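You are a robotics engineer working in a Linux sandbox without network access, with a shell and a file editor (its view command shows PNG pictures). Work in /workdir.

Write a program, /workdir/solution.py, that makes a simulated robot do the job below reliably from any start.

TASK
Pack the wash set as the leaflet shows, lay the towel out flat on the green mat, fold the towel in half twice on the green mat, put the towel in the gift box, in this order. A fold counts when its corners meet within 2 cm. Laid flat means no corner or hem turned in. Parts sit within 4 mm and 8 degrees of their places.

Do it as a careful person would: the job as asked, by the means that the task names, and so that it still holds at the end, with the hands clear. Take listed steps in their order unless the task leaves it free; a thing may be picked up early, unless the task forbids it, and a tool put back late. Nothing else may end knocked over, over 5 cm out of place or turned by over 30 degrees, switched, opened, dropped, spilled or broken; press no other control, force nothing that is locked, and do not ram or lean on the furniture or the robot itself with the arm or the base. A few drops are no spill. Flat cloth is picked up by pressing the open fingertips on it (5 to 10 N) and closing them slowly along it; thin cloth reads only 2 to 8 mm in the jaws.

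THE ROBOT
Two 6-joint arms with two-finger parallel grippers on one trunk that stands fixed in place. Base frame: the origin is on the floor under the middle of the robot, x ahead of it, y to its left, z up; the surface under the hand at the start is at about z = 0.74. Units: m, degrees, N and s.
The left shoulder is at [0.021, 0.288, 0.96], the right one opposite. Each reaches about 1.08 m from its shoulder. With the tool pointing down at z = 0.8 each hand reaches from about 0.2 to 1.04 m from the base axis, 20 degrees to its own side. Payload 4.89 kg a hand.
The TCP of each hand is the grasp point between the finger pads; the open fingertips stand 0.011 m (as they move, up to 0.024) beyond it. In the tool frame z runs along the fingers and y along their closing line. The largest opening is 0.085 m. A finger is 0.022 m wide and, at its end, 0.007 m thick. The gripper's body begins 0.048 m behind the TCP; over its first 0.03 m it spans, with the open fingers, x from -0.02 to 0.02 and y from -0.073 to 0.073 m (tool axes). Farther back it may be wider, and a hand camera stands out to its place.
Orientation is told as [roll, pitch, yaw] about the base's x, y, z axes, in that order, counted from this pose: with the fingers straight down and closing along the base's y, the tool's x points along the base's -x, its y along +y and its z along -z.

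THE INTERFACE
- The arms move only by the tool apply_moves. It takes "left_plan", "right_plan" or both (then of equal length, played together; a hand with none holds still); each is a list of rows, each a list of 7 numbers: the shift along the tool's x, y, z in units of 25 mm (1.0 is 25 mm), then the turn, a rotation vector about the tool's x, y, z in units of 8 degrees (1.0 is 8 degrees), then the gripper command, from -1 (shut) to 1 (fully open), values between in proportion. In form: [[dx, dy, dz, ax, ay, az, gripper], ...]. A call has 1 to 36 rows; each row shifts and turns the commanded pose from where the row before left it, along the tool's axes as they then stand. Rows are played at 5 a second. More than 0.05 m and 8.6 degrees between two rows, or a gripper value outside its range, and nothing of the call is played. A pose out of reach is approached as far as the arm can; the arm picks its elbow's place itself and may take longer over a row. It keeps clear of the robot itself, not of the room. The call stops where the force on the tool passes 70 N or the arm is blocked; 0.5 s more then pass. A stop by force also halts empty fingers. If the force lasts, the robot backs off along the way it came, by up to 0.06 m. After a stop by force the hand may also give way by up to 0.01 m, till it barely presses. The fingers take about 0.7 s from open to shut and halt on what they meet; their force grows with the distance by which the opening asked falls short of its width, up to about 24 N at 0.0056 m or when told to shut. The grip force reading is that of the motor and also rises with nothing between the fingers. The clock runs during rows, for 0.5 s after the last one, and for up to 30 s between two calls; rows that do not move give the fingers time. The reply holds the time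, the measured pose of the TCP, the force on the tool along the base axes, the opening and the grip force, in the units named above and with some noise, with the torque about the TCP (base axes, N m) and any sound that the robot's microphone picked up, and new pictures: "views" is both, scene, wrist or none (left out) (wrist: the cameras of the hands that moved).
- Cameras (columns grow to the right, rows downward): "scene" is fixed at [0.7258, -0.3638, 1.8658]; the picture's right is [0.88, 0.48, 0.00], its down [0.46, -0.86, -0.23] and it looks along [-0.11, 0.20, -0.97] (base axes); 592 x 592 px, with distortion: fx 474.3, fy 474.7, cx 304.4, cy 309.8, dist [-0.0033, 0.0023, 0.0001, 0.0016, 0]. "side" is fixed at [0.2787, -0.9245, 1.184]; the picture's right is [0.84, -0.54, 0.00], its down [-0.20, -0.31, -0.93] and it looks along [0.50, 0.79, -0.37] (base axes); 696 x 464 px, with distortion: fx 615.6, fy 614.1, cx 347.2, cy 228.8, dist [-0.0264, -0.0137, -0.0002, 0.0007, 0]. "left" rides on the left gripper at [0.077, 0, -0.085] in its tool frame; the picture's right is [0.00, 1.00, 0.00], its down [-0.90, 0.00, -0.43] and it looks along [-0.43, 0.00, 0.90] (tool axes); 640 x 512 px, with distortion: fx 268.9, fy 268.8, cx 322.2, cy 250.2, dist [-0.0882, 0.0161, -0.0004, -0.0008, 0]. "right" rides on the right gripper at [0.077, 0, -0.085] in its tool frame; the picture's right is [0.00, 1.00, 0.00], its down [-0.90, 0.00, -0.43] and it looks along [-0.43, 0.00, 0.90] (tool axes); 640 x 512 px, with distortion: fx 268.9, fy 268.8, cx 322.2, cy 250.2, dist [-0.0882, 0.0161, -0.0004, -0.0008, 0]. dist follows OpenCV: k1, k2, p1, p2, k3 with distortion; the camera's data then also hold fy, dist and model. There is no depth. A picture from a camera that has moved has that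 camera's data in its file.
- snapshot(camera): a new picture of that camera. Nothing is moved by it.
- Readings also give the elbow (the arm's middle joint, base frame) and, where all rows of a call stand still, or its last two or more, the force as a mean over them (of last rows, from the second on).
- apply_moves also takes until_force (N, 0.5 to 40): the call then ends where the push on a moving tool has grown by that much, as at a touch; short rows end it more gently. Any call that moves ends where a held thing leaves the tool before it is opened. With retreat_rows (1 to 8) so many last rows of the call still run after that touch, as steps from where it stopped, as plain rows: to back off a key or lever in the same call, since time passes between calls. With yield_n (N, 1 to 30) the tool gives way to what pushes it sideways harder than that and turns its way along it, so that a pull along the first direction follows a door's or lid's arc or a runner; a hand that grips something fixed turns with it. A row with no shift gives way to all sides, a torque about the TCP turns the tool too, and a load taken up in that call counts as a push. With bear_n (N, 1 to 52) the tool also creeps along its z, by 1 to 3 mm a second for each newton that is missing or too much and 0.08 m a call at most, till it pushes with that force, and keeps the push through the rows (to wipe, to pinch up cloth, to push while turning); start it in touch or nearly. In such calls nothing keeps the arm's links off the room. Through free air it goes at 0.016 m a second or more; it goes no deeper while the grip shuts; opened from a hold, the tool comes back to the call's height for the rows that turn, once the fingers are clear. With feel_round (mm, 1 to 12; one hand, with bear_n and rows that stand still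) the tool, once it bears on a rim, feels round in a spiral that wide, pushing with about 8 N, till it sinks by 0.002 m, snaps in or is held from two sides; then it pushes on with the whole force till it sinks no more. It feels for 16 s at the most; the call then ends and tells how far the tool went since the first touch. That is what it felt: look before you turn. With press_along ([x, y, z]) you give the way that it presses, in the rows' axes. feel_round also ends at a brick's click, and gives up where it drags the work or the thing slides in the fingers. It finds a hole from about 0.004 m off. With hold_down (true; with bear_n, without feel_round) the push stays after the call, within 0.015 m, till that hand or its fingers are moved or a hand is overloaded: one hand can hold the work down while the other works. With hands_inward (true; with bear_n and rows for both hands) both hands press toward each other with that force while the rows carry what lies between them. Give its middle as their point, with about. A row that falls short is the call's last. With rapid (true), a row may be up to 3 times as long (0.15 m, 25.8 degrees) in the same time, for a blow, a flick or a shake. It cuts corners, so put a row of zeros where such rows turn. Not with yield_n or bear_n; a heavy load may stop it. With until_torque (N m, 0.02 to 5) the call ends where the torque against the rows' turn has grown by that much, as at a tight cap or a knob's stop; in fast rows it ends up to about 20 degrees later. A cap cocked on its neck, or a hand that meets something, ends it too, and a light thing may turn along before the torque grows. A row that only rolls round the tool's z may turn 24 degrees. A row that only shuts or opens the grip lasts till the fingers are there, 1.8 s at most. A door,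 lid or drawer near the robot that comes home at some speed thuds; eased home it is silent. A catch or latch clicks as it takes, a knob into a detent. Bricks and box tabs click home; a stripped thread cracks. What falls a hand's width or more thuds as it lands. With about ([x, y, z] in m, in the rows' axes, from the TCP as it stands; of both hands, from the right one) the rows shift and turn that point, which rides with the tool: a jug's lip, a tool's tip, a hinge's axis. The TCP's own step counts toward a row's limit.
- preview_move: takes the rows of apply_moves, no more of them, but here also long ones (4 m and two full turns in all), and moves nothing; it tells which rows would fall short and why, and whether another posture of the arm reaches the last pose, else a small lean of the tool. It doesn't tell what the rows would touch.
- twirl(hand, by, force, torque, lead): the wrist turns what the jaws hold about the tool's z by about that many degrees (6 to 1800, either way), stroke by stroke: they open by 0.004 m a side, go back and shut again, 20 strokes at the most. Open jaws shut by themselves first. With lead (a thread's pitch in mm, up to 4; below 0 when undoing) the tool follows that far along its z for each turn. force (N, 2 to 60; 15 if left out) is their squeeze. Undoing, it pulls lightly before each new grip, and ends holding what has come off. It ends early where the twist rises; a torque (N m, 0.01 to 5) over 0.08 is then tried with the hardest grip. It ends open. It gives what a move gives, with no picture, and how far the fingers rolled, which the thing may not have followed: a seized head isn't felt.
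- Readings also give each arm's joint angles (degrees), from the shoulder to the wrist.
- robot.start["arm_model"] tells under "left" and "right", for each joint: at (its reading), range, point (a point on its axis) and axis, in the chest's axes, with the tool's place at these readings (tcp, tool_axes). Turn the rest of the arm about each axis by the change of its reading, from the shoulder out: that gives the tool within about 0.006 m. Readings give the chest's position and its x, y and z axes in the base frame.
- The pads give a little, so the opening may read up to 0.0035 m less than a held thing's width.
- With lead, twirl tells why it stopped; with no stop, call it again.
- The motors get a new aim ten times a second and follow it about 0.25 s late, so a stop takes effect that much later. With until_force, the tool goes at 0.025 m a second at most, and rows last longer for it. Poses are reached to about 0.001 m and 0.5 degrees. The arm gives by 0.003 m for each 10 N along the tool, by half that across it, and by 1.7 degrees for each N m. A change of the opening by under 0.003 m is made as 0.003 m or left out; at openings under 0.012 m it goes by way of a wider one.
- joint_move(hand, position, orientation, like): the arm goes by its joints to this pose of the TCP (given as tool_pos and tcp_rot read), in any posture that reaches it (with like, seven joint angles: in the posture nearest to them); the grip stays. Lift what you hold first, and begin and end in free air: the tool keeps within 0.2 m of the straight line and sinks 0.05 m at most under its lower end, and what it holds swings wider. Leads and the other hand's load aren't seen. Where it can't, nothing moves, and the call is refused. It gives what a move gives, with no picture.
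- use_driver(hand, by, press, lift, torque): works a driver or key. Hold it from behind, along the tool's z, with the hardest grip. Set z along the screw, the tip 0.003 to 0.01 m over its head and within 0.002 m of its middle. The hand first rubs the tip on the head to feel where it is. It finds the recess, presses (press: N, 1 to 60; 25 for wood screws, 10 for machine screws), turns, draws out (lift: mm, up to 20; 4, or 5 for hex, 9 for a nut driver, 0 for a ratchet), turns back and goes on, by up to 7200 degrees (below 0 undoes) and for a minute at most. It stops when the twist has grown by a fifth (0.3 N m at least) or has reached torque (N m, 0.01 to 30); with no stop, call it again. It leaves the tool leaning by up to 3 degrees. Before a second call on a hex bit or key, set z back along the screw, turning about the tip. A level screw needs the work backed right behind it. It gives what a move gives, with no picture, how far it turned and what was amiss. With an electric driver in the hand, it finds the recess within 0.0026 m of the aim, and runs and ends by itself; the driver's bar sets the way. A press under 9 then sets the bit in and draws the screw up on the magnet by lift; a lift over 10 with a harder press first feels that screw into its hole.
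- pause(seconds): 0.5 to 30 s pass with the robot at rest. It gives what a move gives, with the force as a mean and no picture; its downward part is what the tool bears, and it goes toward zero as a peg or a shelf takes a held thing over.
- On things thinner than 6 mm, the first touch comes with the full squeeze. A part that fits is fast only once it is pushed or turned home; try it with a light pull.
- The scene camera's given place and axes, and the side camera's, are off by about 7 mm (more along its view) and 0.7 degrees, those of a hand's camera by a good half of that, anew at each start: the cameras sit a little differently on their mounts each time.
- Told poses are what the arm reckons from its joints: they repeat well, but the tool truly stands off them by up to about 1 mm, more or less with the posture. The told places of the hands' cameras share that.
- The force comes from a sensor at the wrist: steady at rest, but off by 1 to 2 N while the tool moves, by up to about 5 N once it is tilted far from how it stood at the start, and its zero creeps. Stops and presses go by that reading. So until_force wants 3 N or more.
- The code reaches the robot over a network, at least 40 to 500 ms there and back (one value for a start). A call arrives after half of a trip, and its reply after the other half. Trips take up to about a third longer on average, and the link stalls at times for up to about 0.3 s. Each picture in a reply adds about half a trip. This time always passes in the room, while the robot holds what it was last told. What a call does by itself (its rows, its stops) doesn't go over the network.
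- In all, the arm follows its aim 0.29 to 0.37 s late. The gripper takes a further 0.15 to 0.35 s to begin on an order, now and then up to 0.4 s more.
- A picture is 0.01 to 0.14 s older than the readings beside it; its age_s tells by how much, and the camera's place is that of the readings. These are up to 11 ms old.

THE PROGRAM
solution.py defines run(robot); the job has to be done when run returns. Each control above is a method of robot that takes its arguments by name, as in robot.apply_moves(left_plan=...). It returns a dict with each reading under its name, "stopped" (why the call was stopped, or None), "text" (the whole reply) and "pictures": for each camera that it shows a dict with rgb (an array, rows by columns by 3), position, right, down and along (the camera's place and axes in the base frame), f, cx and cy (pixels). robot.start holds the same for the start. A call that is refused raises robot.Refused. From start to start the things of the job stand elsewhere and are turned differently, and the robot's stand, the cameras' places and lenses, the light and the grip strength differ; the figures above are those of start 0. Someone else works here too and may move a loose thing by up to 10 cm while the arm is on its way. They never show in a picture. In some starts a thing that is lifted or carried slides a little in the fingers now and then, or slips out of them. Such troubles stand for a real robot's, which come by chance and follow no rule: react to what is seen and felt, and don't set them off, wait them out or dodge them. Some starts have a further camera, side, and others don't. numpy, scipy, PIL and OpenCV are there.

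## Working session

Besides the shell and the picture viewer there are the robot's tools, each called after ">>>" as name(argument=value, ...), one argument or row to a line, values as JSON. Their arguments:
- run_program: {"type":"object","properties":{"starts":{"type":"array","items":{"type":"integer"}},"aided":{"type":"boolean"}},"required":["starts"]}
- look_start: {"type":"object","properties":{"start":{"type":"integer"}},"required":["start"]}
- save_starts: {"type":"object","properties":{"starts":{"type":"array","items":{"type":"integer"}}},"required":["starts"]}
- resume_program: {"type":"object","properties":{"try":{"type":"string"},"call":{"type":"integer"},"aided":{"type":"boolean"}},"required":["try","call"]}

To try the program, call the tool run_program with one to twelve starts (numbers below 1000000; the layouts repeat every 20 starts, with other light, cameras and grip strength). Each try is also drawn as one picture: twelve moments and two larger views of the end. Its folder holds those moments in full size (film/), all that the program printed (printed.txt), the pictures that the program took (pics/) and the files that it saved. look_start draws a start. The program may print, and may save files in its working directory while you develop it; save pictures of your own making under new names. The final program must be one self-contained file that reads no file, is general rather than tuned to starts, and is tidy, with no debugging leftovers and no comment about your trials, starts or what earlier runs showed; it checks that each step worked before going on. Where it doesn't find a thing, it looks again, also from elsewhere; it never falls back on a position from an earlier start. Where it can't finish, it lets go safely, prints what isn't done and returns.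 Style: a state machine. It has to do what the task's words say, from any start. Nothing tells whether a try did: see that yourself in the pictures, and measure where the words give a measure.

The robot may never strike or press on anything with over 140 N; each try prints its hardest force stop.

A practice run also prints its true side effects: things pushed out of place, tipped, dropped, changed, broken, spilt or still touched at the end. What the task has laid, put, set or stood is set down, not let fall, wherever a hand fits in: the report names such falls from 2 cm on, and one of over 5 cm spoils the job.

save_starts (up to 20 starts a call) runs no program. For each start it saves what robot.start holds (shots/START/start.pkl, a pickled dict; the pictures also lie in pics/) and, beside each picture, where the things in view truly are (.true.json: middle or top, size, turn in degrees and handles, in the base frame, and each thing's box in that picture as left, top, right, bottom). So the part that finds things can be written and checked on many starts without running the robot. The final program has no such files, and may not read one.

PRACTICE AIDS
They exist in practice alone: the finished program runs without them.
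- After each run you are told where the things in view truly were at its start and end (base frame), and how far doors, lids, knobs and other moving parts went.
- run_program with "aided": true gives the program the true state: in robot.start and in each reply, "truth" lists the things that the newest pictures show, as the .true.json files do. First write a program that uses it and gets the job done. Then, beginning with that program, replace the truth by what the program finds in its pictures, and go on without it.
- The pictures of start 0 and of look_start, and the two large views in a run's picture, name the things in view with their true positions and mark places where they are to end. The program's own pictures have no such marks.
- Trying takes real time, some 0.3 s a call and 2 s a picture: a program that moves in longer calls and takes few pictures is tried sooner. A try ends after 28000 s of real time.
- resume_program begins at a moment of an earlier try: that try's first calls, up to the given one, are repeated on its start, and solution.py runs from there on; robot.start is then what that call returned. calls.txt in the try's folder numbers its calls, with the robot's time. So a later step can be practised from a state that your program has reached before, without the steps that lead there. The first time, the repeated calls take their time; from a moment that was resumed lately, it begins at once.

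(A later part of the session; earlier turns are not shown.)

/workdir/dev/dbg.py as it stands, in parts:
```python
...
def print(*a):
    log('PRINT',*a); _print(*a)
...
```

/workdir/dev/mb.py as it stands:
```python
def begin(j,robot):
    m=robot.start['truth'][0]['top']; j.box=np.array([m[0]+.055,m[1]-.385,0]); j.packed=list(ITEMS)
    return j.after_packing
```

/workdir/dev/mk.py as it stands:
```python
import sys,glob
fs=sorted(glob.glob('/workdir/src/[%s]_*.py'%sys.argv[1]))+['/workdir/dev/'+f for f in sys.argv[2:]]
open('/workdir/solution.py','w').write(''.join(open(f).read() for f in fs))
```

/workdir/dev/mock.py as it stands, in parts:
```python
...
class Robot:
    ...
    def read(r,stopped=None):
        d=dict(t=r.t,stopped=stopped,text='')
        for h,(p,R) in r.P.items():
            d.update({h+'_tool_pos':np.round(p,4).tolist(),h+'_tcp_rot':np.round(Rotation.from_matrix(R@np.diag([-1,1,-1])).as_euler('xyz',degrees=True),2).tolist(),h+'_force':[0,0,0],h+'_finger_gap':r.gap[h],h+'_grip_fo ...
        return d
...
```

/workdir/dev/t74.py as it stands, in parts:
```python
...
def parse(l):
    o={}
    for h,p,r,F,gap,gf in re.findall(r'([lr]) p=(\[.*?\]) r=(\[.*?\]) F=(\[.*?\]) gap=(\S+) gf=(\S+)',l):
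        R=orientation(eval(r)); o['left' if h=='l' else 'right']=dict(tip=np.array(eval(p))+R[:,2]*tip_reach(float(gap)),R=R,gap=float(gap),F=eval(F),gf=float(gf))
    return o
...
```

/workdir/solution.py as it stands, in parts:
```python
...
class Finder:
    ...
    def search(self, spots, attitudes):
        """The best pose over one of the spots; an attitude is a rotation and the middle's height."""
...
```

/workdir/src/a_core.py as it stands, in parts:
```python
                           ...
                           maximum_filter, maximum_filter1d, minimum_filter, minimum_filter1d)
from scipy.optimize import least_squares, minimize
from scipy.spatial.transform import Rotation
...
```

```bash
cd /workdir; cat src/f_pack.py
```

```text
# ---------------------------------------------------------------- the job: packing

PARKED = {hand: (np.array([0.42, 0.55 * SIDE[hand], 1.08]), tool(), OPEN) for hand in HANDS}
CRUISE = 0.9              # height of the empty hand over the standing items
CARRY = TABLE + 0.128     # height of a carried item's foot
FOUND = 0.14              # least merit of an item that counts as seen
CRAMPED = 4.0             # cost of a grip that leaves the fingers no room
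HOPS = [np.zeros(2)] + [radius * direction(360 * (i * stride) / count)
                        for radius, count, stride in ((0.0012, 6, 1), (0.0023, 11, 4), (0.0034, 16, 7))
                        for i in range(count)]


class Packer:
    """Puts the wash set into its pockets with the right hand.

    A state is a method that acts and returns the next state.
    """

    def __init__(self, robot):
        self.arms = Arms(robot)
        self.tries = {}
        self.box = self.white = self.clearing = None
        self.loose, self.packed = {}, []
        self.name = self.grasp = self.held = None

    def attempt(self, what, limit):
        """Counts a try at something and gives up when there have been too many."""
        self.tries[what] = self.tries.get(what, 0) + 1
        if self.tries[what] > limit:
            raise Failed(f'could not {what}')
        return self.tries[what] - 1

    def seats(self):
        return {name: seat(self.box, name) for name in self.packed}

    def neighbours(self):
        return {name: pose for name, pose in self.loose.items() if name != self.name}

    def find_box(self):
        arms = self.arms
        count = self.attempt('find the gift box', 5)
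        if count == 0:
            views = [View(arms.robot.start['pictures'][camera]) for camera in ('scene', 'right')]
        else:
            lookout = ([0.5 + 0.1 * (count % 2), -0.15 * count, 1.08], tool(), OPEN)
            arms.move(step(left=PARKED['left'], right=lookout))
            views = [arms.look('right'), arms.look('scene')]
        self.box, score = max((search_mark(view, insert_mark(POCKETS)) for view in views), key=lambda r: r[1])
        return self.calibrate if score > 0.58 else self.find_box

    def calibrate(self):
        """Looks at the pockets from several sides, to learn both their place and the camera's."""
        arms, mark = self.arms, insert_mark(POCKETS)
        arms.move(step(left=PARKED['left'], right=(at_height(to_base(self.box, (-0.1, -0.1)), 0.99), tool(), OPEN)))
        views = [arms.look('right')]
        rough, score = search_mark(views[0], mark, self.box[:2], (0.28, 0.34), 0.002)
        if score < 0.5:
            return self.find_box
        for yaw in (70, 0, -70):
            arms.go('right', (at_height(to_base(rough, (-0.035, -0.104)), CRUISE), tool(yaw), OPEN))
            views.append(arms.look('right'))
        self.box, mount, share = fit_mark(views, mark, rough, (0.009, 0.006, 0.004, 0.002, 0.002), calibrate=True)
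        if share < 0.7:
            arms.rise('right', 1.0)
            return self.find_box
        arms.mount['right'] = mount
        bare = to_base(self.box, grid_round((0.025, -0.11), (0.006, 0.04), 0.002))
        self.white = chroma(np.median(views[2].remounted(mount).plan(views[2].rgb, bare, INSERT_TOP), axis=(0, 1)))
        return self.survey

    def survey(self):
        """Finds the items that are still to be packed."""
        arms = self.arms
        count = self.attempt('find the wash set', 14)
        arms.rise('right', CRUISE)
        views = []
        for y in (-0.22, -0.04, 0.14):
            spot = to_base(self.box, (-0.21 + 0.05 * (count % 3), y + 0.04 * (count % 2)))
            arms.go('right', (at_height(spot, 0.985), tool(), OPEN), speed=0.24)
            views.append(arms.look('right'))
        self.track_box(views[1])
        poses = {name: self.locate(name, views, count) for name in ITEMS if name not in self.packed}
        self.loose = {name: pose for name, pose in poses.items() if pose}
        return self.choose_item

    def locate(self, name, views, count):
        """The item's pose, or None. One that was missing is looked for in the box as well, every other time."""
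        in_box_too = count % 2 and name not in self.loose
        finder = Finder(ITEMS[name], views, self.white, None if in_box_too else self.box)
        if name in self.loose and name != self.name:
            pose, merit = finder.refine(self.loose[name], 2.0)
            if merit > 1.8 * FOUND:
                return pose
        spots = to_base(self.box, grid_round((-0.07, 0.03), (0.22, 0.36), 0.006))
        pose, merit = finder.standing(spots)
        if merit < 1.8 * FOUND:
            fallen = finder.lying(spots)
            pose, merit = fallen if fallen[1] > 1.4 * merit else (pose, merit)
        return pose if merit > FOUND else None

    def track_box(self, view, held=()):
        """Updates the box's pose from the empty pockets, or else from its rim; False if it isn't seen."""
        view = view.remounted(self.arms.mount['right'])
        view.hide([*held, *(cloud for name, pose in self.seats().items() for cloud in body_of(ITEMS[name], pose))], 2)
        empty = [name for name in POCKETS if name not in self.packed]
        mark = insert_mark(empty) if empty else BOX
        reaches = np.array([0.008, 0.005, 0.003, 0.002, 0.0015]) * (1 if empty else 2.5)
        box, _, share = fit_mark([view], mark, self.box, reaches[1:])
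        if share < 0.6:
            rough, _ = search_mark(view, mark, self.box[:2], (0.26, 0.32), 0.002)
            box, _, share = fit_mark([view], mark, rough, reaches)
        if share >= 0.6:
            self.box = box
        return share >= 0.6

    def choose_item(self):
        due = [[name for name in names if name not in self.packed] for names in LEAFLET_STEPS]
        if not any(due):
            return self.after_packing
        seen = [name for name in next(filter(None, due)) if name in self.loose]
        if not seen:
            return self.survey
        self.name = max(seen, key=lambda name: stands(self.loose[name]))
        return self.approach if stands(self.loose[self.name]) else self.find_clearing

    def plan(self):
        """Chooses a grip and returns the hand's pose for it; None if the item is out of reach."""
        goal = seat(self.box, self.name)
        self.grasp = plan_grasp(self.name, self.loose[self.name], goal, self.neighbours(), self.seats())
        return self.grasp and self.grasp.hand_pose(self.loose[self.name][0], self.grasp.pick_yaw)

    def approach(self):
        """Hovers over the item and makes sure that it and its neighbours are still there."""
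        arms = self.arms
        count = self.attempt(f'take the {self.name}', 6)
        pose = self.plan()
        if not pose:
            return self.survey
        arms.rise('right', CRUISE)
        arms.go('right', (at_height(pose[0], CRUISE), pose[1], self.grasp.width + JAW_PLAY), speed=0.24)
        view = arms.look('right')
        if not self.confirm(view, 2.0):
            return self.survey
        for name, other in self.neighbours().items():
            near = np.linalg.norm(other[0] - self.loose[self.name][0]) < 0.12
            in_sight = view.shows(view.project(np.vstack(body_of(ITEMS[name], other)))[None]).mean() > 0.8
            if count == 0 and near and in_sight and Finder(ITEMS[name], [view], self.white).refine(other, 1.0)[1] < 0.06:
                return self.survey
        return self.take

    def confirm(self, view, reach):
        """Measures the item's pose anew; False if it isn't about where it was thought to be."""
        before = self.loose[self.name]
        self.loose[self.name], merit = Finder(ITEMS[self.name], [view], self.white).refine(before, reach)
        return merit > 0.6 * FOUND and np.linalg.norm(self.loose[self.name][0] - before[0]) < 0.0025 * reach

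    def seize(self, p, R, play=JAW_PLAY):
        """Lowers the open jaws round the item and shuts them; True if they hold its width."""
        arms, width = self.arms, self.grasp.width
        arms.go('right', (at_height(p, CRUISE), R, min(width + play, OPEN)))
        if arms.go('right', (p, R, None), speed=0.025, until_force=6):
            arms.grip('right', max(width - 0.009, 0.0))
            if abs(arms.gap('right') - width) < 0.004:
                foot, axes = compose(inverse(arms.pose('right')), self.loose[self.name])
                self.held = (foot * (1, 0, 1), axes)
                return True
            arms.grip('right', width + JAW_PLAY)
        return False

    def take(self):
        pose = self.plan()
        if not (pose and self.seize(*pose)):
            return self.survey
        if ITEMS[self.name].is_round:
            twist = heading(pose[1][:, 0]) - place_of(self.loose[self.name])[2]
            self.held = compose(self.held, (np.zeros(3), turn(UP, twist)))
        return self.carry

    def holding(self):
        return abs(self.arms.gap('right') - self.grasp.width) < 0.0055

    def hand_for(self, foot, R):
        return foot - R @ self.held[0], R, None

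    def sighting(self):
        view = self.arms.look('right')
        return view, self.arms.pose('right')

    def fit_held(self, sightings):
        """Corrects the item's pose in the hand; the jaws leave it least play across themselves."""
        item = ITEMS[self.name]
        across = abs(self.held[1][1, :2]) > 0.7
        spread = [*np.where(across, 0.5, 1.2), 0.8, *np.where(across, 0.5, 0.3), 1.0 - item.is_round]
        views = [(view, compose(hand, self.held)) for view, hand in sightings]
        self.held = compose(self.held, fit_item(item, views, spread, self.grasp.height + 0.01)[0])

    def carry(self):
        """Brings the item over its pocket and measures both there, in the same pictures."""
        arms, item = self.arms, ITEMS[self.name]
        R = tool(self.grasp.put_yaw, self.grasp.tilt)
        start = compose(arms.aim['right'], self.held)[0]
        goal = seat(self.box, self.name)[0]
        short = to_base(self.box, (min(POCKETS[self.name][0][0] - 0.06, -0.03), POCKETS[self.name][0][1]))
        lifted = arms.shift('right', UP * (CARRY - start[2]), speed=0.12)
        if not (lifted and arms.go('right', self.hand_for(at_height(short, CARRY), R)) and self.holding()):
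            return self.lost
        first = self.sighting()
        self.track_box(first[0], body_of(item, compose(first[1], self.held)))
        moved = seat(self.box, self.name)[0] - goal
        if np.linalg.norm(moved) > 0.008:
            self.attempt('reach the gift box', 4)
            return self.carry
        if not arms.go('right', self.hand_for(at_height(goal, INSERT_TOP + 0.04), R), speed=0.12):
            return self.lost
        second = self.sighting()
        self.fit_held([first, second])
        self.track_box(second[0], body_of(item, compose(second[1], self.held)))
        return self.insert

    def depth(self):
        """How far the held item's foot is under the top of the insert."""
        return INSERT_TOP - compose(self.arms.pose('right'), self.held)[0][2]

    def insert(self):
        """Lowers the item till it touches; where it lands on the pocket's rim, hops a little aside."""
        arms = self.arms
        goal, axes = seat(self.box, self.name)
        R = tool(self.grasp.put_yaw, self.grasp.tilt)
        if not ITEMS[self.name].is_round:
            R = turn(UP, wrap(heading(axes[:, 0]) - heading(R @ self.held[1][:, 0]), 180) / 2) @ R
        arms.go('right', self.hand_for(at_height(goal, INSERT_TOP + 0.018), R), speed=0.06)
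        for last, hop in zip([None] + HOPS, HOPS):
            if last is not None:
                arms.shift('right', UP * (0.003 + max(self.depth(), 0)), at_height(hop - last, 0.0), speed=0.02)
            arms.shift('right', UP * (self.depth() - 0.028), speed=0.02, until_force=4)
            if self.holding() and 0.004 < self.depth() < 0.02:
                arms.shift('right', UP * (self.depth() - 0.027), speed=0.015, until_force=12)
            if not self.holding():
                return self.lost
            if self.depth() > 0.01:
                return self.release
        return self.put_back

    def release(self):
        self.arms.grip('right', self.grasp.width + 0.008)
        self.arms.rise('right', CRUISE - 0.012, speed=0.1)
        del self.loose[self.name]
        return self.check_seat

    def check_seat(self):
        arms = self.arms
        for _ in range(3):
            _, merit = Finder(ITEMS[self.name], [arms.look('right')], self.white).refine(seat(self.box, self.name), 0.7)
            arms.go('right', (at_height(arms.aim['right'][0] - (0.04, 0, 0), CRUISE), None, None))
            if merit > 1.15 * FOUND:
                self.packed.append(self.name)
                return self.choose_item
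        return self.survey

    def put_back(self):
        """Stands the item where it was taken, to try again with a fresh grip."""
        arms = self.arms
        foot = self.loose[self.name][0]
        R = tool(self.grasp.pick_yaw, self.grasp.tilt)
        here = compose(arms.aim['right'], self.held)[0]
        arms.go('right', self.hand_for(at_height(here, CARRY), arms.aim['right'][1]),
                self.hand_for(at_height(foot, CARRY), R), self.hand_for(foot + 0.03 * UP, R), speed=0.12)
        return self.lost

    def put_down(self):
        """Lowers the item till it touches, lets go and draws the hand back along the fingers."""
        arms = self.arms
        lowest = np.vstack(body_of(ITEMS[self.name], compose(arms.pose('right'), self.held)))[:, 2].min()
        arms.shift('right', (TABLE - 0.012 - lowest) * UP, speed=0.02, until_force=3)
        arms.grip('right', min(self.grasp.width + 0.014, OPEN))
        arms.shift('right', -0.05 * arms.aim['right'][1][:, 2], speed=0.08)
        arms.rise('right', CRUISE)

    def lost(self):
        """Frees the hand after a move that has failed, to look at everything anew."""
        if self.holding():
            self.put_down()
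        else:
            self.arms.grip('right', self.grasp.width + JAW_PLAY)
        return self.survey

    def find_clearing(self):
        """Picks a bare part of the mat, and a direction across the arm, to lay a fallen item in."""
        arms = self.arms
        self.attempt(f'stand the {self.name} up', 6)
        arms.rise('right', CRUISE)
        arms.go('right', (at_height(to_base(self.box, (-0.2, 0.24)), 0.985), tool(), OPEN), speed=0.24)
        view = arms.look('right')
        wanted = to_base(self.box, (-0.175, 0.27))
        grid = grid_round(wanted, (0.2, 0.2), 0.004)
        itself = view.plan(view.silhouette(body_of(ITEMS[self.name], self.loose[self.name]), 4), grid, MAT_TOP) > 0
        bare = (redness(view.plan(view.rgb, grid, MAT_TOP)) < -5) & ~within(to_local(self.box, grid), (0, 0), BOX_HALF)
        room = 0.004 * distance_transform_edt(bare | itself)
        merit = np.minimum(room, 0.065) - 0.15 * np.linalg.norm(grid - wanted, axis=-1)
        spot = grid.reshape(-1, 2)[merit.argmax()]
        self.clearing = np.array([*spot, heading(spot - SHOULDER['right'][:2]) + 90])
        return self.pick_up

    def pick_up(self):
        """Takes a fallen item from above, if the fingers have room on both sides of it."""
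        arms, item = self.arms, ITEMS[self.name]
        middle = compose(self.loose[self.name], (UP * item.height / 2, np.eye(3)))[0]
        arms.go('right', (at_height(middle - (0.02, 0, 0), CRUISE), tool(), OPEN))
        if not self.confirm(arms.look('right'), 5.0):
            return self.survey
        plans = plan_lying_grasps(item, self.loose[self.name], {**self.neighbours(), **self.seats()}, self.box)
        if not plans:
            return self.survey
        if plans[0][0] > CRAMPED and self.attempt(f'free the {self.name}', 12) % 4 < 3:
            return self.nudge
        _, self.grasp, ground = plans[(self.tries[f'stand the {self.name} up'] - 1) // 2 % len(plans)]
        return self.lay_aside if self.seize(*self.grasp.hand_pose(ground, self.grasp.pick_yaw)) else self.survey

    def nudge(self):
        """Rolls or slides a fallen item, under the fingertips, away from what it lies against."""
        arms, item = self.arms, ITEMS[self.name]
        foot, axes = self.loose[self.name]
        body = np.vstack(body_of(item, (foot, axes)))
        across = 0.02 * np.cross(UP, axes[:, 2])
        way = max((across, -across), key=lambda way: clearance(body + way / 2, self.neighbours(), self.box))
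        R = tool(wrap(heading(way), 180))
        above = tcp_for(at_height(foot + 0.4 * item.height * axes[:, 2], body[:, 2].max() + 0.035), R, 0.0)
        arms.go('right', (at_height(above, CRUISE), R, 0.0), (above, R, 0.0), speed=0.12)
        arms.shift('right', -0.045 * UP, speed=0.02, until_force=3)
        arms.shift('right', way, speed=0.015, bear_n=3)
        arms.rise('right', CRUISE, speed=0.08)
        self.loose[self.name] = (foot + way * (0.5 if item.is_round else 1.0), axes)
        return self.pick_up

    def lay_aside(self):
        """Lays the fallen item on the mat, where the hand has room to lean."""
        arms, item = self.arms, ITEMS[self.name]
        foot, axes = self.loose[self.name]
        yaw = wrap(self.grasp.pick_yaw + self.clearing[2] - heading(axes[:, 2]))
        R, halfway = (tool(angle, self.grasp.tilt) for angle in (yaw, (yaw + self.grasp.pick_yaw) / 2))
        goal = at_height(to_base(self.clearing, (-item.height / 2, 0)), foot[2] + MAT_TOP - TABLE)
        lifted = arms.shift('right', 0.13 * UP, speed=0.12)
        above = self.hand_for(goal + 0.13 * UP, R)
        if not (lifted and arms.go('right', ((arms.aim['right'][0] + above[0]) / 2, halfway, None), above,
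                                   self.hand_for(goal + 0.03 * UP, R), speed=0.12)):
            return self.lost
        self.put_down()
        self.loose[self.name] = (goal, turn(UP, yaw - self.grasp.pick_yaw) @ axes)
        return self.stand_up

    def free_spot(self, tilt):
        """The place before the box, and the yaw, with most room to stand the held item with a leaning hand."""
        others = self.neighbours()
        erect = Grasp(self.grasp.width + 0.01, 0.62 * ITEMS[self.name].height - 0.01, tilt)
        around = ITEMS['mug'].ring(0.0, 0.045, 0.045)
        feet = at_height(to_base(self.box, grid_round((-0.18, 0.0), (0.02, 0.16), 0.02).reshape(-1, 2)), TABLE)
        return min(itertools.product(feet, range(-60, 121, 30)),
                   key=lambda option: erect.cost(*option, others, 0.13, self.box)
                   - 300 * clearance(option[0] + around, others, self.box))

    def stand_up(self):
        """Takes the item with the hand leaning over its top, leans the hand the other way and sets it down."""
        arms, item = self.arms, ITEMS[self.name]
        laid = self.loose[self.name]
        arms.go('right', (at_height(self.clearing, CRUISE), tool(self.clearing[2] - 90), OPEN))
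        if not self.confirm(arms.look('right'), 6.0):
            self.loose[self.name] = laid
        yaw = self.clearing[2] + wrap(heading(self.loose[self.name][1][:, 2]) - self.clearing[2])
        self.grasp, ground = lying_grasp(item, self.loose[self.name], 0.62 * item.height, yaw, -55)
        if not self.seize(*self.grasp.hand_pose(ground, yaw), play=0.025):
            return self.survey
        foot, put_yaw = self.free_spot(35)
        R = tool(put_yaw, 35)
        erect = self.hand_for(at_height(self.clearing, CARRY), tool(yaw, 35))
        if not (arms.shift('right', 0.13 * UP, speed=0.12)
                and arms.go('right', erect, self.hand_for(at_height(foot, CARRY), R), self.hand_for(foot + 0.02 * UP, R),
                            speed=0.12)):
            return self.lost
        self.loose[self.name] = upright(place_of(compose(arms.pose('right'), self.held)))
        self.put_down()
        arms.go('right', (None, tool(), None))
        return self.approach
```

```bash
cd /workdir; python3 - <<'E'
import ast,re
s=open('solution.py').read(); t=ast.parse(s)
print('lines',len(s.splitlines()),'longest',max(map(len,s.splitlines())))
names=set()
for n in ast.walk(t):
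    if isinstance(n,(ast.FunctionDef,ast.ClassDef)): names.add(n.name)
    if isinstance(n,(ast.Import,ast.ImportFrom)): names|={a.asname or a.name for a in n.names}
for n in t.body:
    if isinstance(n,ast.Assign): names|={x.id for x in ast.walk(n.targets[0]) if isinstance(x,ast.Name)}
print('unused',[n for n in names if len(re.findall(r'\b'+n+r'\b',s))<2])
print([l for l in s.splitlines() if re.search(r'open\(|truth|print\(|\bP\[|log\(',l)])
print(*[l.strip() for l in s.splitlines() if '#' in l and '----' not in l],sep='\n')
E
python3 dev/mk.py a-g mb.py 2>/dev/null; python3 dev/mk.py a-g; cmp solution.py dev/solution_clean_1350.py && echo same
```

```text
lines 1824 longest 123
unused ['minimize']
["# Middle and spread of each colour as log(red/green), log(blue/green), counted from the insert's.", '    level = np.log(np.asarray(rgb, np.float32) + 5)', '    shade = np.log(view.plan(view.rgb[..., 0].astype(np.float32), grid, z) + 8)', '        print(f\'Stopped: {reason}. Not done: {", ".join(left) or "clear the hands away"}.\')', "            print(f'The hands could not be cleared away: {refusal}')", "        print('The wash set and the folded towel are in the gift box.')", '            print(f"Not done: bring the towel\'s corners together; they lie {job.apart * 1000:.0f} mm apart.")']
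# The leaflet's plan from above: each pocket's middle in the box, and its radius or half sides.
pieces: tuple     # convex pieces, each a stack of rings (height, half length, half thickness)
squareness: int   # exponent of the rings' superellipse: 2 is round
bands: tuple      # (from height, to height, colour) on its sides
lid: str          # colour seen from above
grips: tuple      # (jaws' angle to the long side or None for any, width, fingertips' height)
# Middle and spread of each colour as log(red/green), log(blue/green), counted from the insert's.
TABLE_EDGE = -0.22        # the table's near edge, counted from the mat's middle
CRUISE = 0.9              # height of the empty hand over the standing items
CARRY = TABLE + 0.128     # height of a carried item's foot
FOUND = 0.14              # least merit of an item that counts as seen
CRAMPED = 4.0             # cost of a grip that leaves the fingers no room
PINCH = 0.045             # opening at which a hem is pinched, and so the length that it rolls up
CLEAR = 0.002             # room between the fingertips and cloth that they pass over
DRAWN = 0.013             # how far pinching and lifting an edge commonly draws the opposite one along
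LEAD = 0.045              # how far short of that edge the fingertips stop, as the hem reaches beyond them
ARC = ((0.06, 0.3), (0.25, 0.8), (0.5, 1.0), (0.72, 0.7), (0.88, 0.25), (1.0, 0.0))   # shares of way and height
MEET = 0.02               # how far apart the corners of a fold may lie
OVERHANG = 0.023          # how far the folded towel's open edge is slid over the table's edge
# Cloth that the pinch has drawn in or rolled up is given out again when it is stroked.
same
```

```bash
cd /workdir; sed -i 's/from scipy.optimize import least_squares, minimize/from scipy.optimize import least_squares/' src/a_core.py; python3 dev/mk.py a-g mb.py; cd dev; timeout 400 python3 mock.py 3 | tail -2; cd ..; python3 dev/mk.py a-g; cp solution.py dev/solution_clean_1350.py; python3 -c "import solution; print(solution.run)"; rm -rf __pycache__; tail -16 solution.py
```

```text
Stopped: could not find the gift box. Not done: pack the shampoo, pack the mug, pack the shower gel, pack the toothpaste, pack the toothbrush, pack the floss, pack the soap, lay the towel flat, fold the towel twice, put the towel in the gift box.
t 17.200000000000003
<function run at 0x7f50d8136ac0>
        except arms.robot.Refused as refusal:
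            print(f'The hands could not be cleared away: {refusal}')


def run(robot):
    job = Job(robot)
    state = job.find_box
    try:
        while state:
            state = state()
    except (Failed, robot.Refused) as reason:
        job.give_up(reason)
    else:
        print('The wash set and the folded towel are in the gift box.')
        if job.apart > MEET:
            print(f"Not done: bring the towel's corners together; they lie {job.apart * 1000:.0f} mm apart.")
```

>>> run_program(
  starts=[200,201,202,203,204,205,206,207,208,209,210,211],
)

```text
start 200: the program ran to its end; ended at 738 s after 303 calls; force stops 0; side effects: none; picture: runs/030_start200/film.png
truly, at the start (base frame, m): tooth mug middle [0.62, -0.503, 0.785], turned -72.0 degrees; shampoo bottle middle [0.649, -0.416, 0.786], turned 130.0 degrees; shower gel bottle middle [0.771, -0.551, 0.786], turned -139.0 degrees; toothpaste tube middle [0.59, -0.313, 0.793], turned 129.0 degrees; travel toothbrush middle [0.639, -0.353, 0.797], turned -66.0 degrees; guest soap middle [0.636, -0.256, 0.773], turned 0.0 degrees; floss pack middle [0.585, -0.167, 0.769], turned 69.0 degrees; towel middle [0.763, 0.457, 0.759], its own corners [[0.733, 0.541, 0.745], [0.813, 0.446, 0.742], [0.751, 0.326, 0.743], [0.667, 0.498, 0.744]], 35% lying open; green mat top [0.77, 0.105, 0.742], turned -90.0 degrees; gift box top [0.825, -0.218, 0.744], turned -90.0 degrees; gift box middle [0.825, -0.28, 0.76], turned -90.0 degrees
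truly, at the end (base frame, m): tooth mug middle [0.894, -0.358, 0.789], turned -113.0 degrees; shampoo bottle middle [0.893, -0.422, 0.79], turned 80.0 degrees; shower gel bottle middle [0.818, -0.424, 0.79], turned -138.0 degrees; toothpaste tube middle [0.818, -0.341, 0.797], turned 91.0 degrees; travel toothbrush middle [0.818, -0.382, 0.801], turned -90.0 degrees; guest soap middle [0.751, -0.356, 0.777], turned -90.0 degrees; floss pack middle [0.75, -0.419, 0.773], turned 90.0 degrees; towel middle [0.827, -0.221, 0.757], its own corners [[0.765, -0.287, 0.768], [0.758, -0.288, 0.747], [0.752, -0.29, 0.752], [0.75, -0.289, 0.758]], 27% lying open; green mat top [0.77, 0.105, 0.742], turned -90.0 degrees; gift box top [0.825, -0.218, 0.744], turned -90.0 degrees
The wash set and the folded towel are in the gift box.

start 201: the program ran to its end; ended at 434 s after 216 calls; force stops 0; side effects: none; picture: runs/030_start201/film.png
truly, at the start (base frame, m): tooth mug middle [0.572, -0.392, 0.785], turned -103.0 degrees; shampoo bottle middle [0.54, -0.22, 0.786], turned 53.0 degrees; shower gel bottle middle [0.577, -0.323, 0.786], turned 8.0 degrees; toothpaste tube middle [0.601, -0.193, 0.793], turned -7.0 degrees; travel toothbrush middle [0.634, -0.353, 0.797], turned -88.0 degrees; guest soap middle [0.609, -0.511, 0.773], turned 16.0 degrees; floss pack middle [0.622, -0.27, 0.769], turned -4.0 degrees; towel middle [0.741, 0.375, 0.758], its own corners [[0.744, 0.465, 0.744], [0.793, 0.35, 0.742], [0.681, 0.243, 0.745], [0.665, 0.439, 0.744]], 37% lying open; green mat top [0.72, 0.105, 0.742], turned -90.0 degrees; gift box top [0.775, -0.218, 0.744], turned -90.0 degrees; gift box middle [0.775, -0.28, 0.76], turned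 -90.0 degrees
truly, at the end (base frame, m): tooth mug middle [0.844, -0.357, 0.789], turned -143.0 degrees; shampoo bottle middle [0.844, -0.421, 0.79], turned 53.0 degrees; shower gel bottle middle [0.767, -0.424, 0.79], turned 8.0 degrees; toothpaste tube middle [0.768, -0.341, 0.797], turned -90.0 degrees; travel toothbrush middle [0.767, -0.382, 0.801], turned -90.0 degrees; guest soap middle [0.701, -0.356, 0.777], turned 90.0 degrees; floss pack middle [0.701, -0.42, 0.773], turned -90.0 degrees; towel middle [0.772, -0.216, 0.756], its own corners [[0.698, -0.284, 0.758], [0.696, -0.285, 0.749], [0.709, -0.289, 0.747], [0.702, -0.279, 0.769]], 26% lying open; green mat top [0.72, 0.105, 0.742], turned -90.0 degrees; gift box top [0.775, -0.218, 0.744], turned -90.0 degrees
The wash set and the folded towel are in the gift box.

start 202: the program ran to its end; ended at 433 s after 213 calls; force stops 0; side effects: none; picture: runs/030_start202/film.png
truly, at the start (base frame, m): tooth mug middle [0.671, -0.368, 0.785], turned 72.0 degrees; shampoo bottle middle [0.669, -0.066, 0.786], turned -80.0 degrees; shower gel bottle middle [0.66, -0.228, 0.786], turned -23.0 degrees; toothpaste tube middle [0.719, -0.14, 0.793], turned 104.0 degrees; travel toothbrush middle [0.694, -0.276, 0.797], turned -84.0 degrees; guest soap middle [0.649, -0.148, 0.773], turned -60.0 degrees; floss pack middle [0.722, -0.214, 0.769], turned -32.0 degrees; towel middle [0.803, 0.422, 0.759], its own corners [[0.814, 0.511, 0.744], [0.844, 0.391, 0.742], [0.729, 0.309, 0.745], [0.732, 0.508, 0.743]], 37% lying open; green mat top [0.82, 0.155, 0.742], turned -90.0 degrees; gift box top [0.875, -0.168, 0.744], turned -90.0 degrees; gift box middle [0.875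, -0.23, 0.76], turned -90.0 degrees
truly, at the end (base frame, m): tooth mug middle [0.943, -0.308, 0.789], turned 33.0 degrees; shampoo bottle middle [0.944, -0.372, 0.79], turned -80.0 degrees; shower gel bottle middle [0.867, -0.374, 0.79], turned -13.0 degrees; toothpaste tube middle [0.867, -0.292, 0.797], turned 91.0 degrees; travel toothbrush middle [0.867, -0.332, 0.801], turned -90.0 degrees; guest soap middle [0.8, -0.306, 0.777], turned -90.0 degrees; floss pack middle [0.801, -0.37, 0.773], turned -90.0 degrees; towel middle [0.872, -0.166, 0.756], its own corners [[0.795, -0.234, 0.759], [0.795, -0.231, 0.752], [0.802, -0.233, 0.747], [0.807, -0.237, 0.764]], 26% lying open; green mat top [0.82, 0.155, 0.742], turned -90.0 degrees; gift box top [0.875, -0.168, 0.744], turned -90.0 degrees
The wash set and the folded towel are in the gift box.

start 203: the program ran to its end; ended at 478 s after 226 calls; force stops 0; side effects: none; picture: runs/030_start203/film.png
truly, at the start (base frame, m): tooth mug middle [0.508, -0.223, 0.785], turned 44.0 degrees; shampoo bottle middle [0.55, -0.039, 0.786], turned -28.0 degrees; shower gel bottle middle [0.571, -0.312, 0.786], turned -108.0 degrees; toothpaste tube middle [0.513, -0.37, 0.793], turned -112.0 degrees; travel toothbrush middle [0.506, -0.127, 0.797], turned -116.0 degrees; guest soap middle [0.721, -0.423, 0.773], turned 87.0 degrees; floss pack middle [0.547, -0.119, 0.769], turned -96.0 degrees; towel middle [0.605, 0.449, 0.758], its own corners [[0.61, 0.538, 0.744], [0.655, 0.422, 0.743], [0.535, 0.32, 0.745], [0.532, 0.512, 0.743]], 37% lying open; green mat top [0.67, 0.205, 0.742], turned -90.0 degrees; gift box top [0.725, -0.118, 0.744], turned -90.0 degrees; gift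 box middle [0.725, -0.18, 0.76], turned -90.0 degrees; leaflet middle [1.039, -0.109, 0.873], turned -82.0 degrees
truly, at the end (base frame, m): tooth mug middle [0.792, -0.258, 0.789], turned 4.0 degrees; shampoo bottle middle [0.793, -0.323, 0.79], turned -28.0 degrees; shower gel bottle middle [0.717, -0.324, 0.79], turned -108.0 degrees; toothpaste tube middle [0.717, -0.242, 0.797], turned 90.0 degrees; travel toothbrush middle [0.717, -0.282, 0.801], turned -90.0 degrees; guest soap middle [0.651, -0.257, 0.777], turned 90.0 degrees; floss pack middle [0.651, -0.319, 0.773], turned -90.0 degrees; towel middle [0.72, -0.117, 0.756], its own corners [[0.646, -0.184, 0.757], [0.645, -0.186, 0.748], [0.658, -0.189, 0.747], [0.651, -0.183, 0.765]], 26% lying open; green mat top [0.67, 0.205, 0.742], turned -90.0 degrees; gift box top [0.725, -0.118, 0.744], turned -90.0 degrees
The wash set and the folded towel are in the gift box.

start 204: the program ran to its end; ended at 470 s after 219 calls; force stops 0; side effects: none; picture: runs/030_start204/film.png
truly, at the start (base frame, m): tooth mug middle [0.687, -0.471, 0.785], turned -111.0 degrees; shampoo bottle middle [0.653, -0.11, 0.786], turned 24.0 degrees; shower gel bottle middle [0.645, -0.347, 0.786], turned -9.0 degrees; toothpaste tube middle [0.725, -0.211, 0.793], turned -164.0 degrees; travel toothbrush middle [0.676, -0.3, 0.797], turned -93.0 degrees; guest soap middle [0.629, -0.163, 0.773], turned -10.0 degrees; floss pack middle [0.714, -0.15, 0.769], turned 143.0 degrees; towel middle [0.801, 0.359, 0.759], its own corners [[0.825, 0.445, 0.744], [0.838, 0.321, 0.742], [0.7, 0.261, 0.745], [0.755, 0.454, 0.743]], 37% lying open; green mat top [0.82, 0.105, 0.742], turned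 -90.0 degrees; gift box top [0.875, -0.218, 0.744], turned -90.0 degrees; gift box middle [0.875, -0.28, 0.76], turned -90.0 degrees
truly, at the end (base frame, m): tooth mug middle [0.943, -0.358, 0.789], turned -151.0 degrees; shampoo bottle middle [0.943, -0.422, 0.79], turned 24.0 degrees; shower gel bottle middle [0.868, -0.424, 0.79], turned -29.0 degrees; toothpaste tube middle [0.867, -0.341, 0.797], turned 90.0 degrees; travel toothbrush middle [0.868, -0.382, 0.801], turned -89.0 degrees; guest soap middle [0.8, -0.356, 0.777], turned -90.0 degrees; floss pack middle [0.801, -0.419, 0.773], turned 90.0 degrees; towel middle [0.873, -0.215, 0.756], its own corners [[0.795, -0.279, 0.761], [0.797, -0.281, 0.753], [0.801, -0.282, 0.747], [0.811, -0.287, 0.763]], 26% lying open; green mat top [0.82, 0.105, 0.742], turned -90.0 degrees; gift box top [0.875, -0.218, 0.744], turned -90.0 degrees
The wash set and the folded towel are in the gift box.

start 205: the program ran to its end; ended at 499 s after 255 calls; force stops 0; side effects: none; picture: runs/030_start205/film.png
truly, at the start (base frame, m): tooth mug middle [0.623, -0.402, 0.785], turned -177.0 degrees; shampoo bottle middle [0.664, -0.189, 0.786], turned 11.0 degrees; shower gel bottle middle [0.745, -0.547, 0.786], turned -156.0 degrees; toothpaste tube middle [0.706, -0.131, 0.793], turned -45.0 degrees; travel toothbrush middle [0.686, -0.241, 0.797], turned -74.0 degrees; guest soap middle [0.661, -0.316, 0.773], turned -68.0 degrees; floss pack middle [0.713, -0.413, 0.769], turned -167.0 degrees; towel middle [0.786, 0.403, 0.759], its own corners [[0.785, 0.491, 0.744], [0.837, 0.38, 0.742], [0.737, 0.278, 0.745], [0.708, 0.461, 0.744]], 36% lying open; green mat top [0.82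, 0.105, 0.742], turned -90.0 degrees; gift box top [0.875, -0.218, 0.744], turned -90.0 degrees; gift box middle [0.875, -0.28, 0.76], turned -90.0 degrees
truly, at the end (base frame, m): tooth mug middle [0.943, -0.358, 0.789], turned 142.0 degrees; shampoo bottle middle [0.942, -0.422, 0.79], turned 41.0 degrees; shower gel bottle middle [0.868, -0.424, 0.79], turned -156.0 degrees; toothpaste tube middle [0.868, -0.341, 0.797], turned 90.0 degrees; travel toothbrush middle [0.867, -0.382, 0.801], turned -90.0 degrees; guest soap middle [0.802, -0.355, 0.777], turned -90.0 degrees; floss pack middle [0.801, -0.418, 0.773], turned -90.0 degrees; towel middle [0.873, -0.217, 0.756], its own corners [[0.797, -0.284, 0.761], [0.799, -0.287, 0.752], [0.807, -0.285, 0.747], [0.808, -0.285, 0.765]], 26% lying open; green mat top [0.82, 0.105, 0.742], turned -90.0 degrees; gift box top [0.875, -0.218, 0.744], turned -90.0 degrees
The wash set and the folded towel are in the gift box.

start 206: the program ran to its end; ended at 773 s after 317 calls; force stops 0; side effects: none; picture: runs/030_start206/film.png
truly, at the start (base frame, m): tooth mug middle [0.733, -0.352, 0.785], turned -85.0 degrees; shampoo bottle middle [0.695, -0.163, 0.786], turned 81.0 degrees; shower gel bottle middle [0.674, -0.274, 0.786], turned -60.0 degrees; toothpaste tube middle [0.71, -0.028, 0.793], turned 147.0 degrees; travel toothbrush middle [0.778, -0.254, 0.797], turned -75.0 degrees; guest soap middle [0.717, -0.218, 0.773], turned 161.0 degrees; floss pack middle [0.769, -0.111, 0.769], turned 48.0 degrees; towel middle [0.81, 0.483, 0.758], its own corners [[0.809, 0.573, 0.744], [0.863, 0.461, 0.743], [0.746, 0.35, 0.745], [0.732, 0.545, 0.744]], 37% lying open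; green mat top [0.87, 0.205, 0.742], turned -90.0 degrees; gift box top [0.925, -0.118, 0.744], turned -90.0 degrees
truly, at the end (base frame, m): tooth mug middle [0.993, -0.258, 0.789], turned -45.0 degrees; shampoo bottle middle [0.992, -0.322, 0.79], turned 118.0 degrees; shower gel bottle middle [0.918, -0.324, 0.79], turned -61.0 degrees; toothpaste tube middle [0.917, -0.241, 0.797], turned -90.0 degrees; travel toothbrush middle [0.917, -0.282, 0.801], turned -90.0 degrees; guest soap middle [0.851, -0.255, 0.777], turned 90.0 degrees; floss pack middle [0.85, -0.318, 0.773], turned 90.0 degrees; towel middle [0.923, -0.117, 0.756], its own corners [[0.86, -0.181, 0.767], [0.858, -0.188, 0.747], [0.849, -0.189, 0.755], [0.846, -0.184, 0.761]], 25% lying open; green mat top [0.87, 0.205, 0.742], turned -90.0 degrees; gift box top [0.925, -0.118, 0.744], turned -90.0 degrees
The wash set and the folded towel are in the gift box.

start 207: the program ran to its end; ended at 470 s after 217 calls; force stops 0; side effects: none; picture: runs/030_start207/film.png
truly, at the start (base frame, m): tooth mug middle [0.616, -0.329, 0.785], turned 85.0 degrees; shampoo bottle middle [0.601, -0.022, 0.786], turned 101.0 degrees; shower gel bottle middle [0.685, -0.39, 0.786], turned 63.0 degrees; toothpaste tube middle [0.624, -0.189, 0.793], turned -125.0 degrees; travel toothbrush middle [0.586, -0.135, 0.797], turned -113.0 degrees; guest soap middle [0.644, -0.086, 0.773], turned 86.0 degrees; floss pack middle [0.654, -0.023, 0.769], turned -61.0 degrees; towel middle [0.784, 0.523, 0.758], its own corners [[0.739, 0.604, 0.745], [0.835, 0.525, 0.742], [0.785, 0.388, 0.745], [0.68, 0.556, 0.743]], 36% lying open; green mat top [0.77, 0.205, 0.742], turned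 -90.0 degrees; gift box top [0.825, -0.118, 0.744], turned -90.0 degrees; gift box middle [0.825, -0.18, 0.76], turned -90.0 degrees
truly, at the end (base frame, m): tooth mug middle [0.893, -0.258, 0.789], turned 40.0 degrees; shampoo bottle middle [0.893, -0.323, 0.79], turned 101.0 degrees; shower gel bottle middle [0.817, -0.324, 0.79], turned 63.0 degrees; toothpaste tube middle [0.816, -0.242, 0.797], turned 90.0 degrees; travel toothbrush middle [0.817, -0.282, 0.801], turned -90.0 degrees; guest soap middle [0.751, -0.256, 0.777], turned 90.0 degrees; floss pack middle [0.75, -0.32, 0.773], turned -90.0 degrees; towel middle [0.826, -0.118, 0.756], its own corners [[0.753, -0.189, 0.76], [0.753, -0.188, 0.752], [0.758, -0.188, 0.747], [0.766, -0.189, 0.765]], 26% lying open; green mat top [0.77, 0.205, 0.742], turned -90.0 degrees; gift box top [0.825, -0.118, 0.744], turned -90.0 degrees
The wash set and the folded towel are in the gift box.

start 208: the program ran to its end; ended at 468 s after 228 calls; force stops 0; side effects: none; picture: runs/030_start208/film.png
truly, at the start (base frame, m): tooth mug middle [0.761, -0.538, 0.785], turned 99.0 degrees; shampoo bottle middle [0.741, -0.417, 0.786], turned 61.0 degrees; shower gel bottle middle [0.675, -0.169, 0.786], turned 28.0 degrees; toothpaste tube middle [0.758, -0.309, 0.793], turned -45.0 degrees; travel toothbrush middle [0.738, -0.358, 0.797], turned -80.0 degrees; guest soap middle [0.754, -0.189, 0.773], turned -118.0 degrees; floss pack middle [0.688, -0.269, 0.769], turned -97.0 degrees; towel middle [0.915, 0.367, 0.757], its own corners [[0.931, 0.455, 0.743], [0.957, 0.333, 0.743], [0.829, 0.259, 0.743], [0.856, 0.445, 0.744]], 37% lying open; green mat top [0.87, 0.055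, 0.742], turned -90.0 degrees; gift box top [0.925, -0.268, 0.744], turned -90.0 degrees
truly, at the end (base frame, m): tooth mug middle [0.993, -0.408, 0.789], turned 129.0 degrees; shampoo bottle middle [0.993, -0.472, 0.79], turned 21.0 degrees; shower gel bottle middle [0.918, -0.474, 0.79], turned 28.0 degrees; toothpaste tube middle [0.918, -0.39, 0.797], turned -89.0 degrees; travel toothbrush middle [0.917, -0.432, 0.801], turned -90.0 degrees; guest soap middle [0.85, -0.406, 0.777], turned -90.0 degrees; floss pack middle [0.852, -0.468, 0.773], turned -90.0 degrees; towel middle [0.921, -0.268, 0.756], its own corners [[0.847, -0.336, 0.757], [0.845, -0.337, 0.751], [0.857, -0.339, 0.747], [0.858, -0.337, 0.764]], 26% lying open; green mat top [0.87, 0.055, 0.742], turned -90.0 degrees; gift box top [0.925, -0.268, 0.744], turned -90.0 degrees
The wash set and the folded towel are in the gift box.

start 209: the program ran to its end; ended at 452 s after 219 calls; force stops 0; side effects: none; picture: runs/030_start209/film.png
truly, at the start (base frame, m): tooth mug middle [0.651, -0.5, 0.785], turned -124.0 degrees; shampoo bottle middle [0.614, -0.181, 0.786], turned -1.0 degrees; shower gel bottle middle [0.65, -0.424, 0.786], turned 74.0 degrees; toothpaste tube middle [0.636, -0.259, 0.793], turned 7.0 degrees; travel toothbrush middle [0.664, -0.344, 0.797], turned -105.0 degrees; guest soap middle [0.612, -0.316, 0.773], turned -79.0 degrees; floss pack middle [0.563, -0.175, 0.769], turned 88.0 degrees; towel middle [0.742, 0.357, 0.757], its own corners [[0.73, 0.445, 0.744], [0.798, 0.341, 0.743], [0.687, 0.219, 0.745], [0.655, 0.413, 0.743]], 37% lying open; green mat top [0.77, 0.055, 0.742], turned -90.0 degrees; gift box top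 [0.825, -0.268, 0.744], turned -90.0 degrees; gift box middle [0.825, -0.33, 0.76], turned -90.0 degrees
truly, at the end (base frame, m): tooth mug middle [0.893, -0.409, 0.789], turned -164.0 degrees; shampoo bottle middle [0.894, -0.472, 0.79], turned -5.0 degrees; shower gel bottle middle [0.817, -0.474, 0.79], turned 74.0 degrees; toothpaste tube middle [0.817, -0.39, 0.797], turned -89.0 degrees; travel toothbrush middle [0.818, -0.432, 0.801], turned -90.0 degrees; guest soap middle [0.751, -0.407, 0.777], turned -90.0 degrees; floss pack middle [0.751, -0.469, 0.773], turned 91.0 degrees; towel middle [0.82, -0.266, 0.756], its own corners [[0.744, -0.333, 0.759], [0.746, -0.336, 0.752], [0.753, -0.335, 0.747], [0.757, -0.335, 0.764]], 25% lying open; green mat top [0.77, 0.055, 0.742], turned -90.0 degrees; gift box top [0.825, -0.268, 0.744], turned -90.0 degrees
The wash set and the folded towel are in the gift box.

start 210: the program ran to its end; ended at 441 s after 217 calls; force stops 0; side effects: none; picture: runs/030_start210/film.png
truly, at the start (base frame, m): tooth mug middle [0.539, -0.594, 0.785], turned -151.0 degrees; shampoo bottle middle [0.568, -0.229, 0.786], turned -111.0 degrees; shower gel bottle middle [0.515, -0.516, 0.786], turned 114.0 degrees; toothpaste tube middle [0.565, -0.458, 0.793], turned 6.0 degrees; travel toothbrush middle [0.572, -0.418, 0.797], turned -90.0 degrees; guest soap middle [0.495, -0.367, 0.773], turned 89.0 degrees; floss pack middle [0.551, -0.332, 0.769], turned -15.0 degrees; towel middle [0.699, 0.331, 0.757], its own corners [[0.663, 0.415, 0.744], [0.757, 0.329, 0.742], [0.693, 0.193, 0.745], [0.588, 0.366, 0.744]], 37% lying open; green mat top [0.67, 0.005, 0.742], turned -90.0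 degrees; gift box top [0.725, -0.318, 0.744], turned -90.0 degrees; gift box middle [0.725, -0.38, 0.76], turned -90.0 degrees
truly, at the end (base frame, m): tooth mug middle [0.793, -0.458, 0.789], turned 168.0 degrees; shampoo bottle middle [0.793, -0.521, 0.79], turned -111.0 degrees; shower gel bottle middle [0.717, -0.524, 0.79], turned 114.0 degrees; toothpaste tube middle [0.717, -0.441, 0.797], turned -90.0 degrees; travel toothbrush middle [0.717, -0.482, 0.801], turned -90.0 degrees; guest soap middle [0.651, -0.456, 0.777], turned 90.0 degrees; floss pack middle [0.652, -0.518, 0.773], turned -90.0 degrees; towel middle [0.723, -0.317, 0.756], its own corners [[0.65, -0.387, 0.757], [0.646, -0.385, 0.751], [0.66, -0.388, 0.747], [0.655, -0.383, 0.765]], 26% lying open; green mat top [0.67, 0.005, 0.742], turned -90.0 degrees; gift box top [0.725, -0.318, 0.744], turned -90.0 degrees
The wash set and the folded towel are in the gift box.

start 211: the program ran to its end; ended at 658 s after 289 calls; force stops 0; side effects: none; picture: runs/030_start211/film.png
truly, at the start (base frame, m): tooth mug middle [0.809, -0.554, 0.785], turned -83.0 degrees; shampoo bottle middle [0.721, -0.149, 0.787], turned 100.0 degrees; shower gel bottle middle [0.716, -0.397, 0.786], turned -8.0 degrees; toothpaste tube middle [0.692, -0.474, 0.793], turned -76.0 degrees; travel toothbrush middle [0.767, -0.403, 0.797], turned -77.0 degrees; guest soap middle [0.749, -0.299, 0.773], turned 10.0 degrees; floss pack middle [0.694, -0.217, 0.769], turned -75.0 degrees; towel middle [0.841, 0.357, 0.758], its own corners [[0.846, 0.446, 0.744], [0.891, 0.331, 0.743], [0.768, 0.228, 0.745], [0.768, 0.422, 0.744]], 37% lying open; green mat top [0.87, 0.055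, 0.742], turned -90.0 degrees; gift box top [0.925, -0.268, 0.744], turned -90.0 degrees; gift box middle [0.925, -0.33, 0.76], turned -90.0 degrees
truly, at the end (base frame, m): tooth mug middle [0.992, -0.408, 0.789], turned -53.0 degrees; shampoo bottle middle [0.992, -0.472, 0.79], turned 100.0 degrees; shower gel bottle middle [0.917, -0.474, 0.79], turned -18.0 degrees; toothpaste tube middle [0.917, -0.391, 0.797], turned -90.0 degrees; travel toothbrush middle [0.917, -0.432, 0.801], turned -90.0 degrees; guest soap middle [0.851, -0.406, 0.777], turned 90.0 degrees; floss pack middle [0.85, -0.468, 0.773], turned -89.0 degrees; towel middle [0.922, -0.267, 0.756], its own corners [[0.859, -0.341, 0.747], [0.862, -0.336, 0.769], [0.847, -0.336, 0.759], [0.849, -0.339, 0.753]], 26% lying open; green mat top [0.87, 0.055, 0.742], turned -90.0 degrees; gift box top [0.925, -0.268, 0.744], turned -90.0 degrees
The wash set and the folded towel are in the gift box.
```

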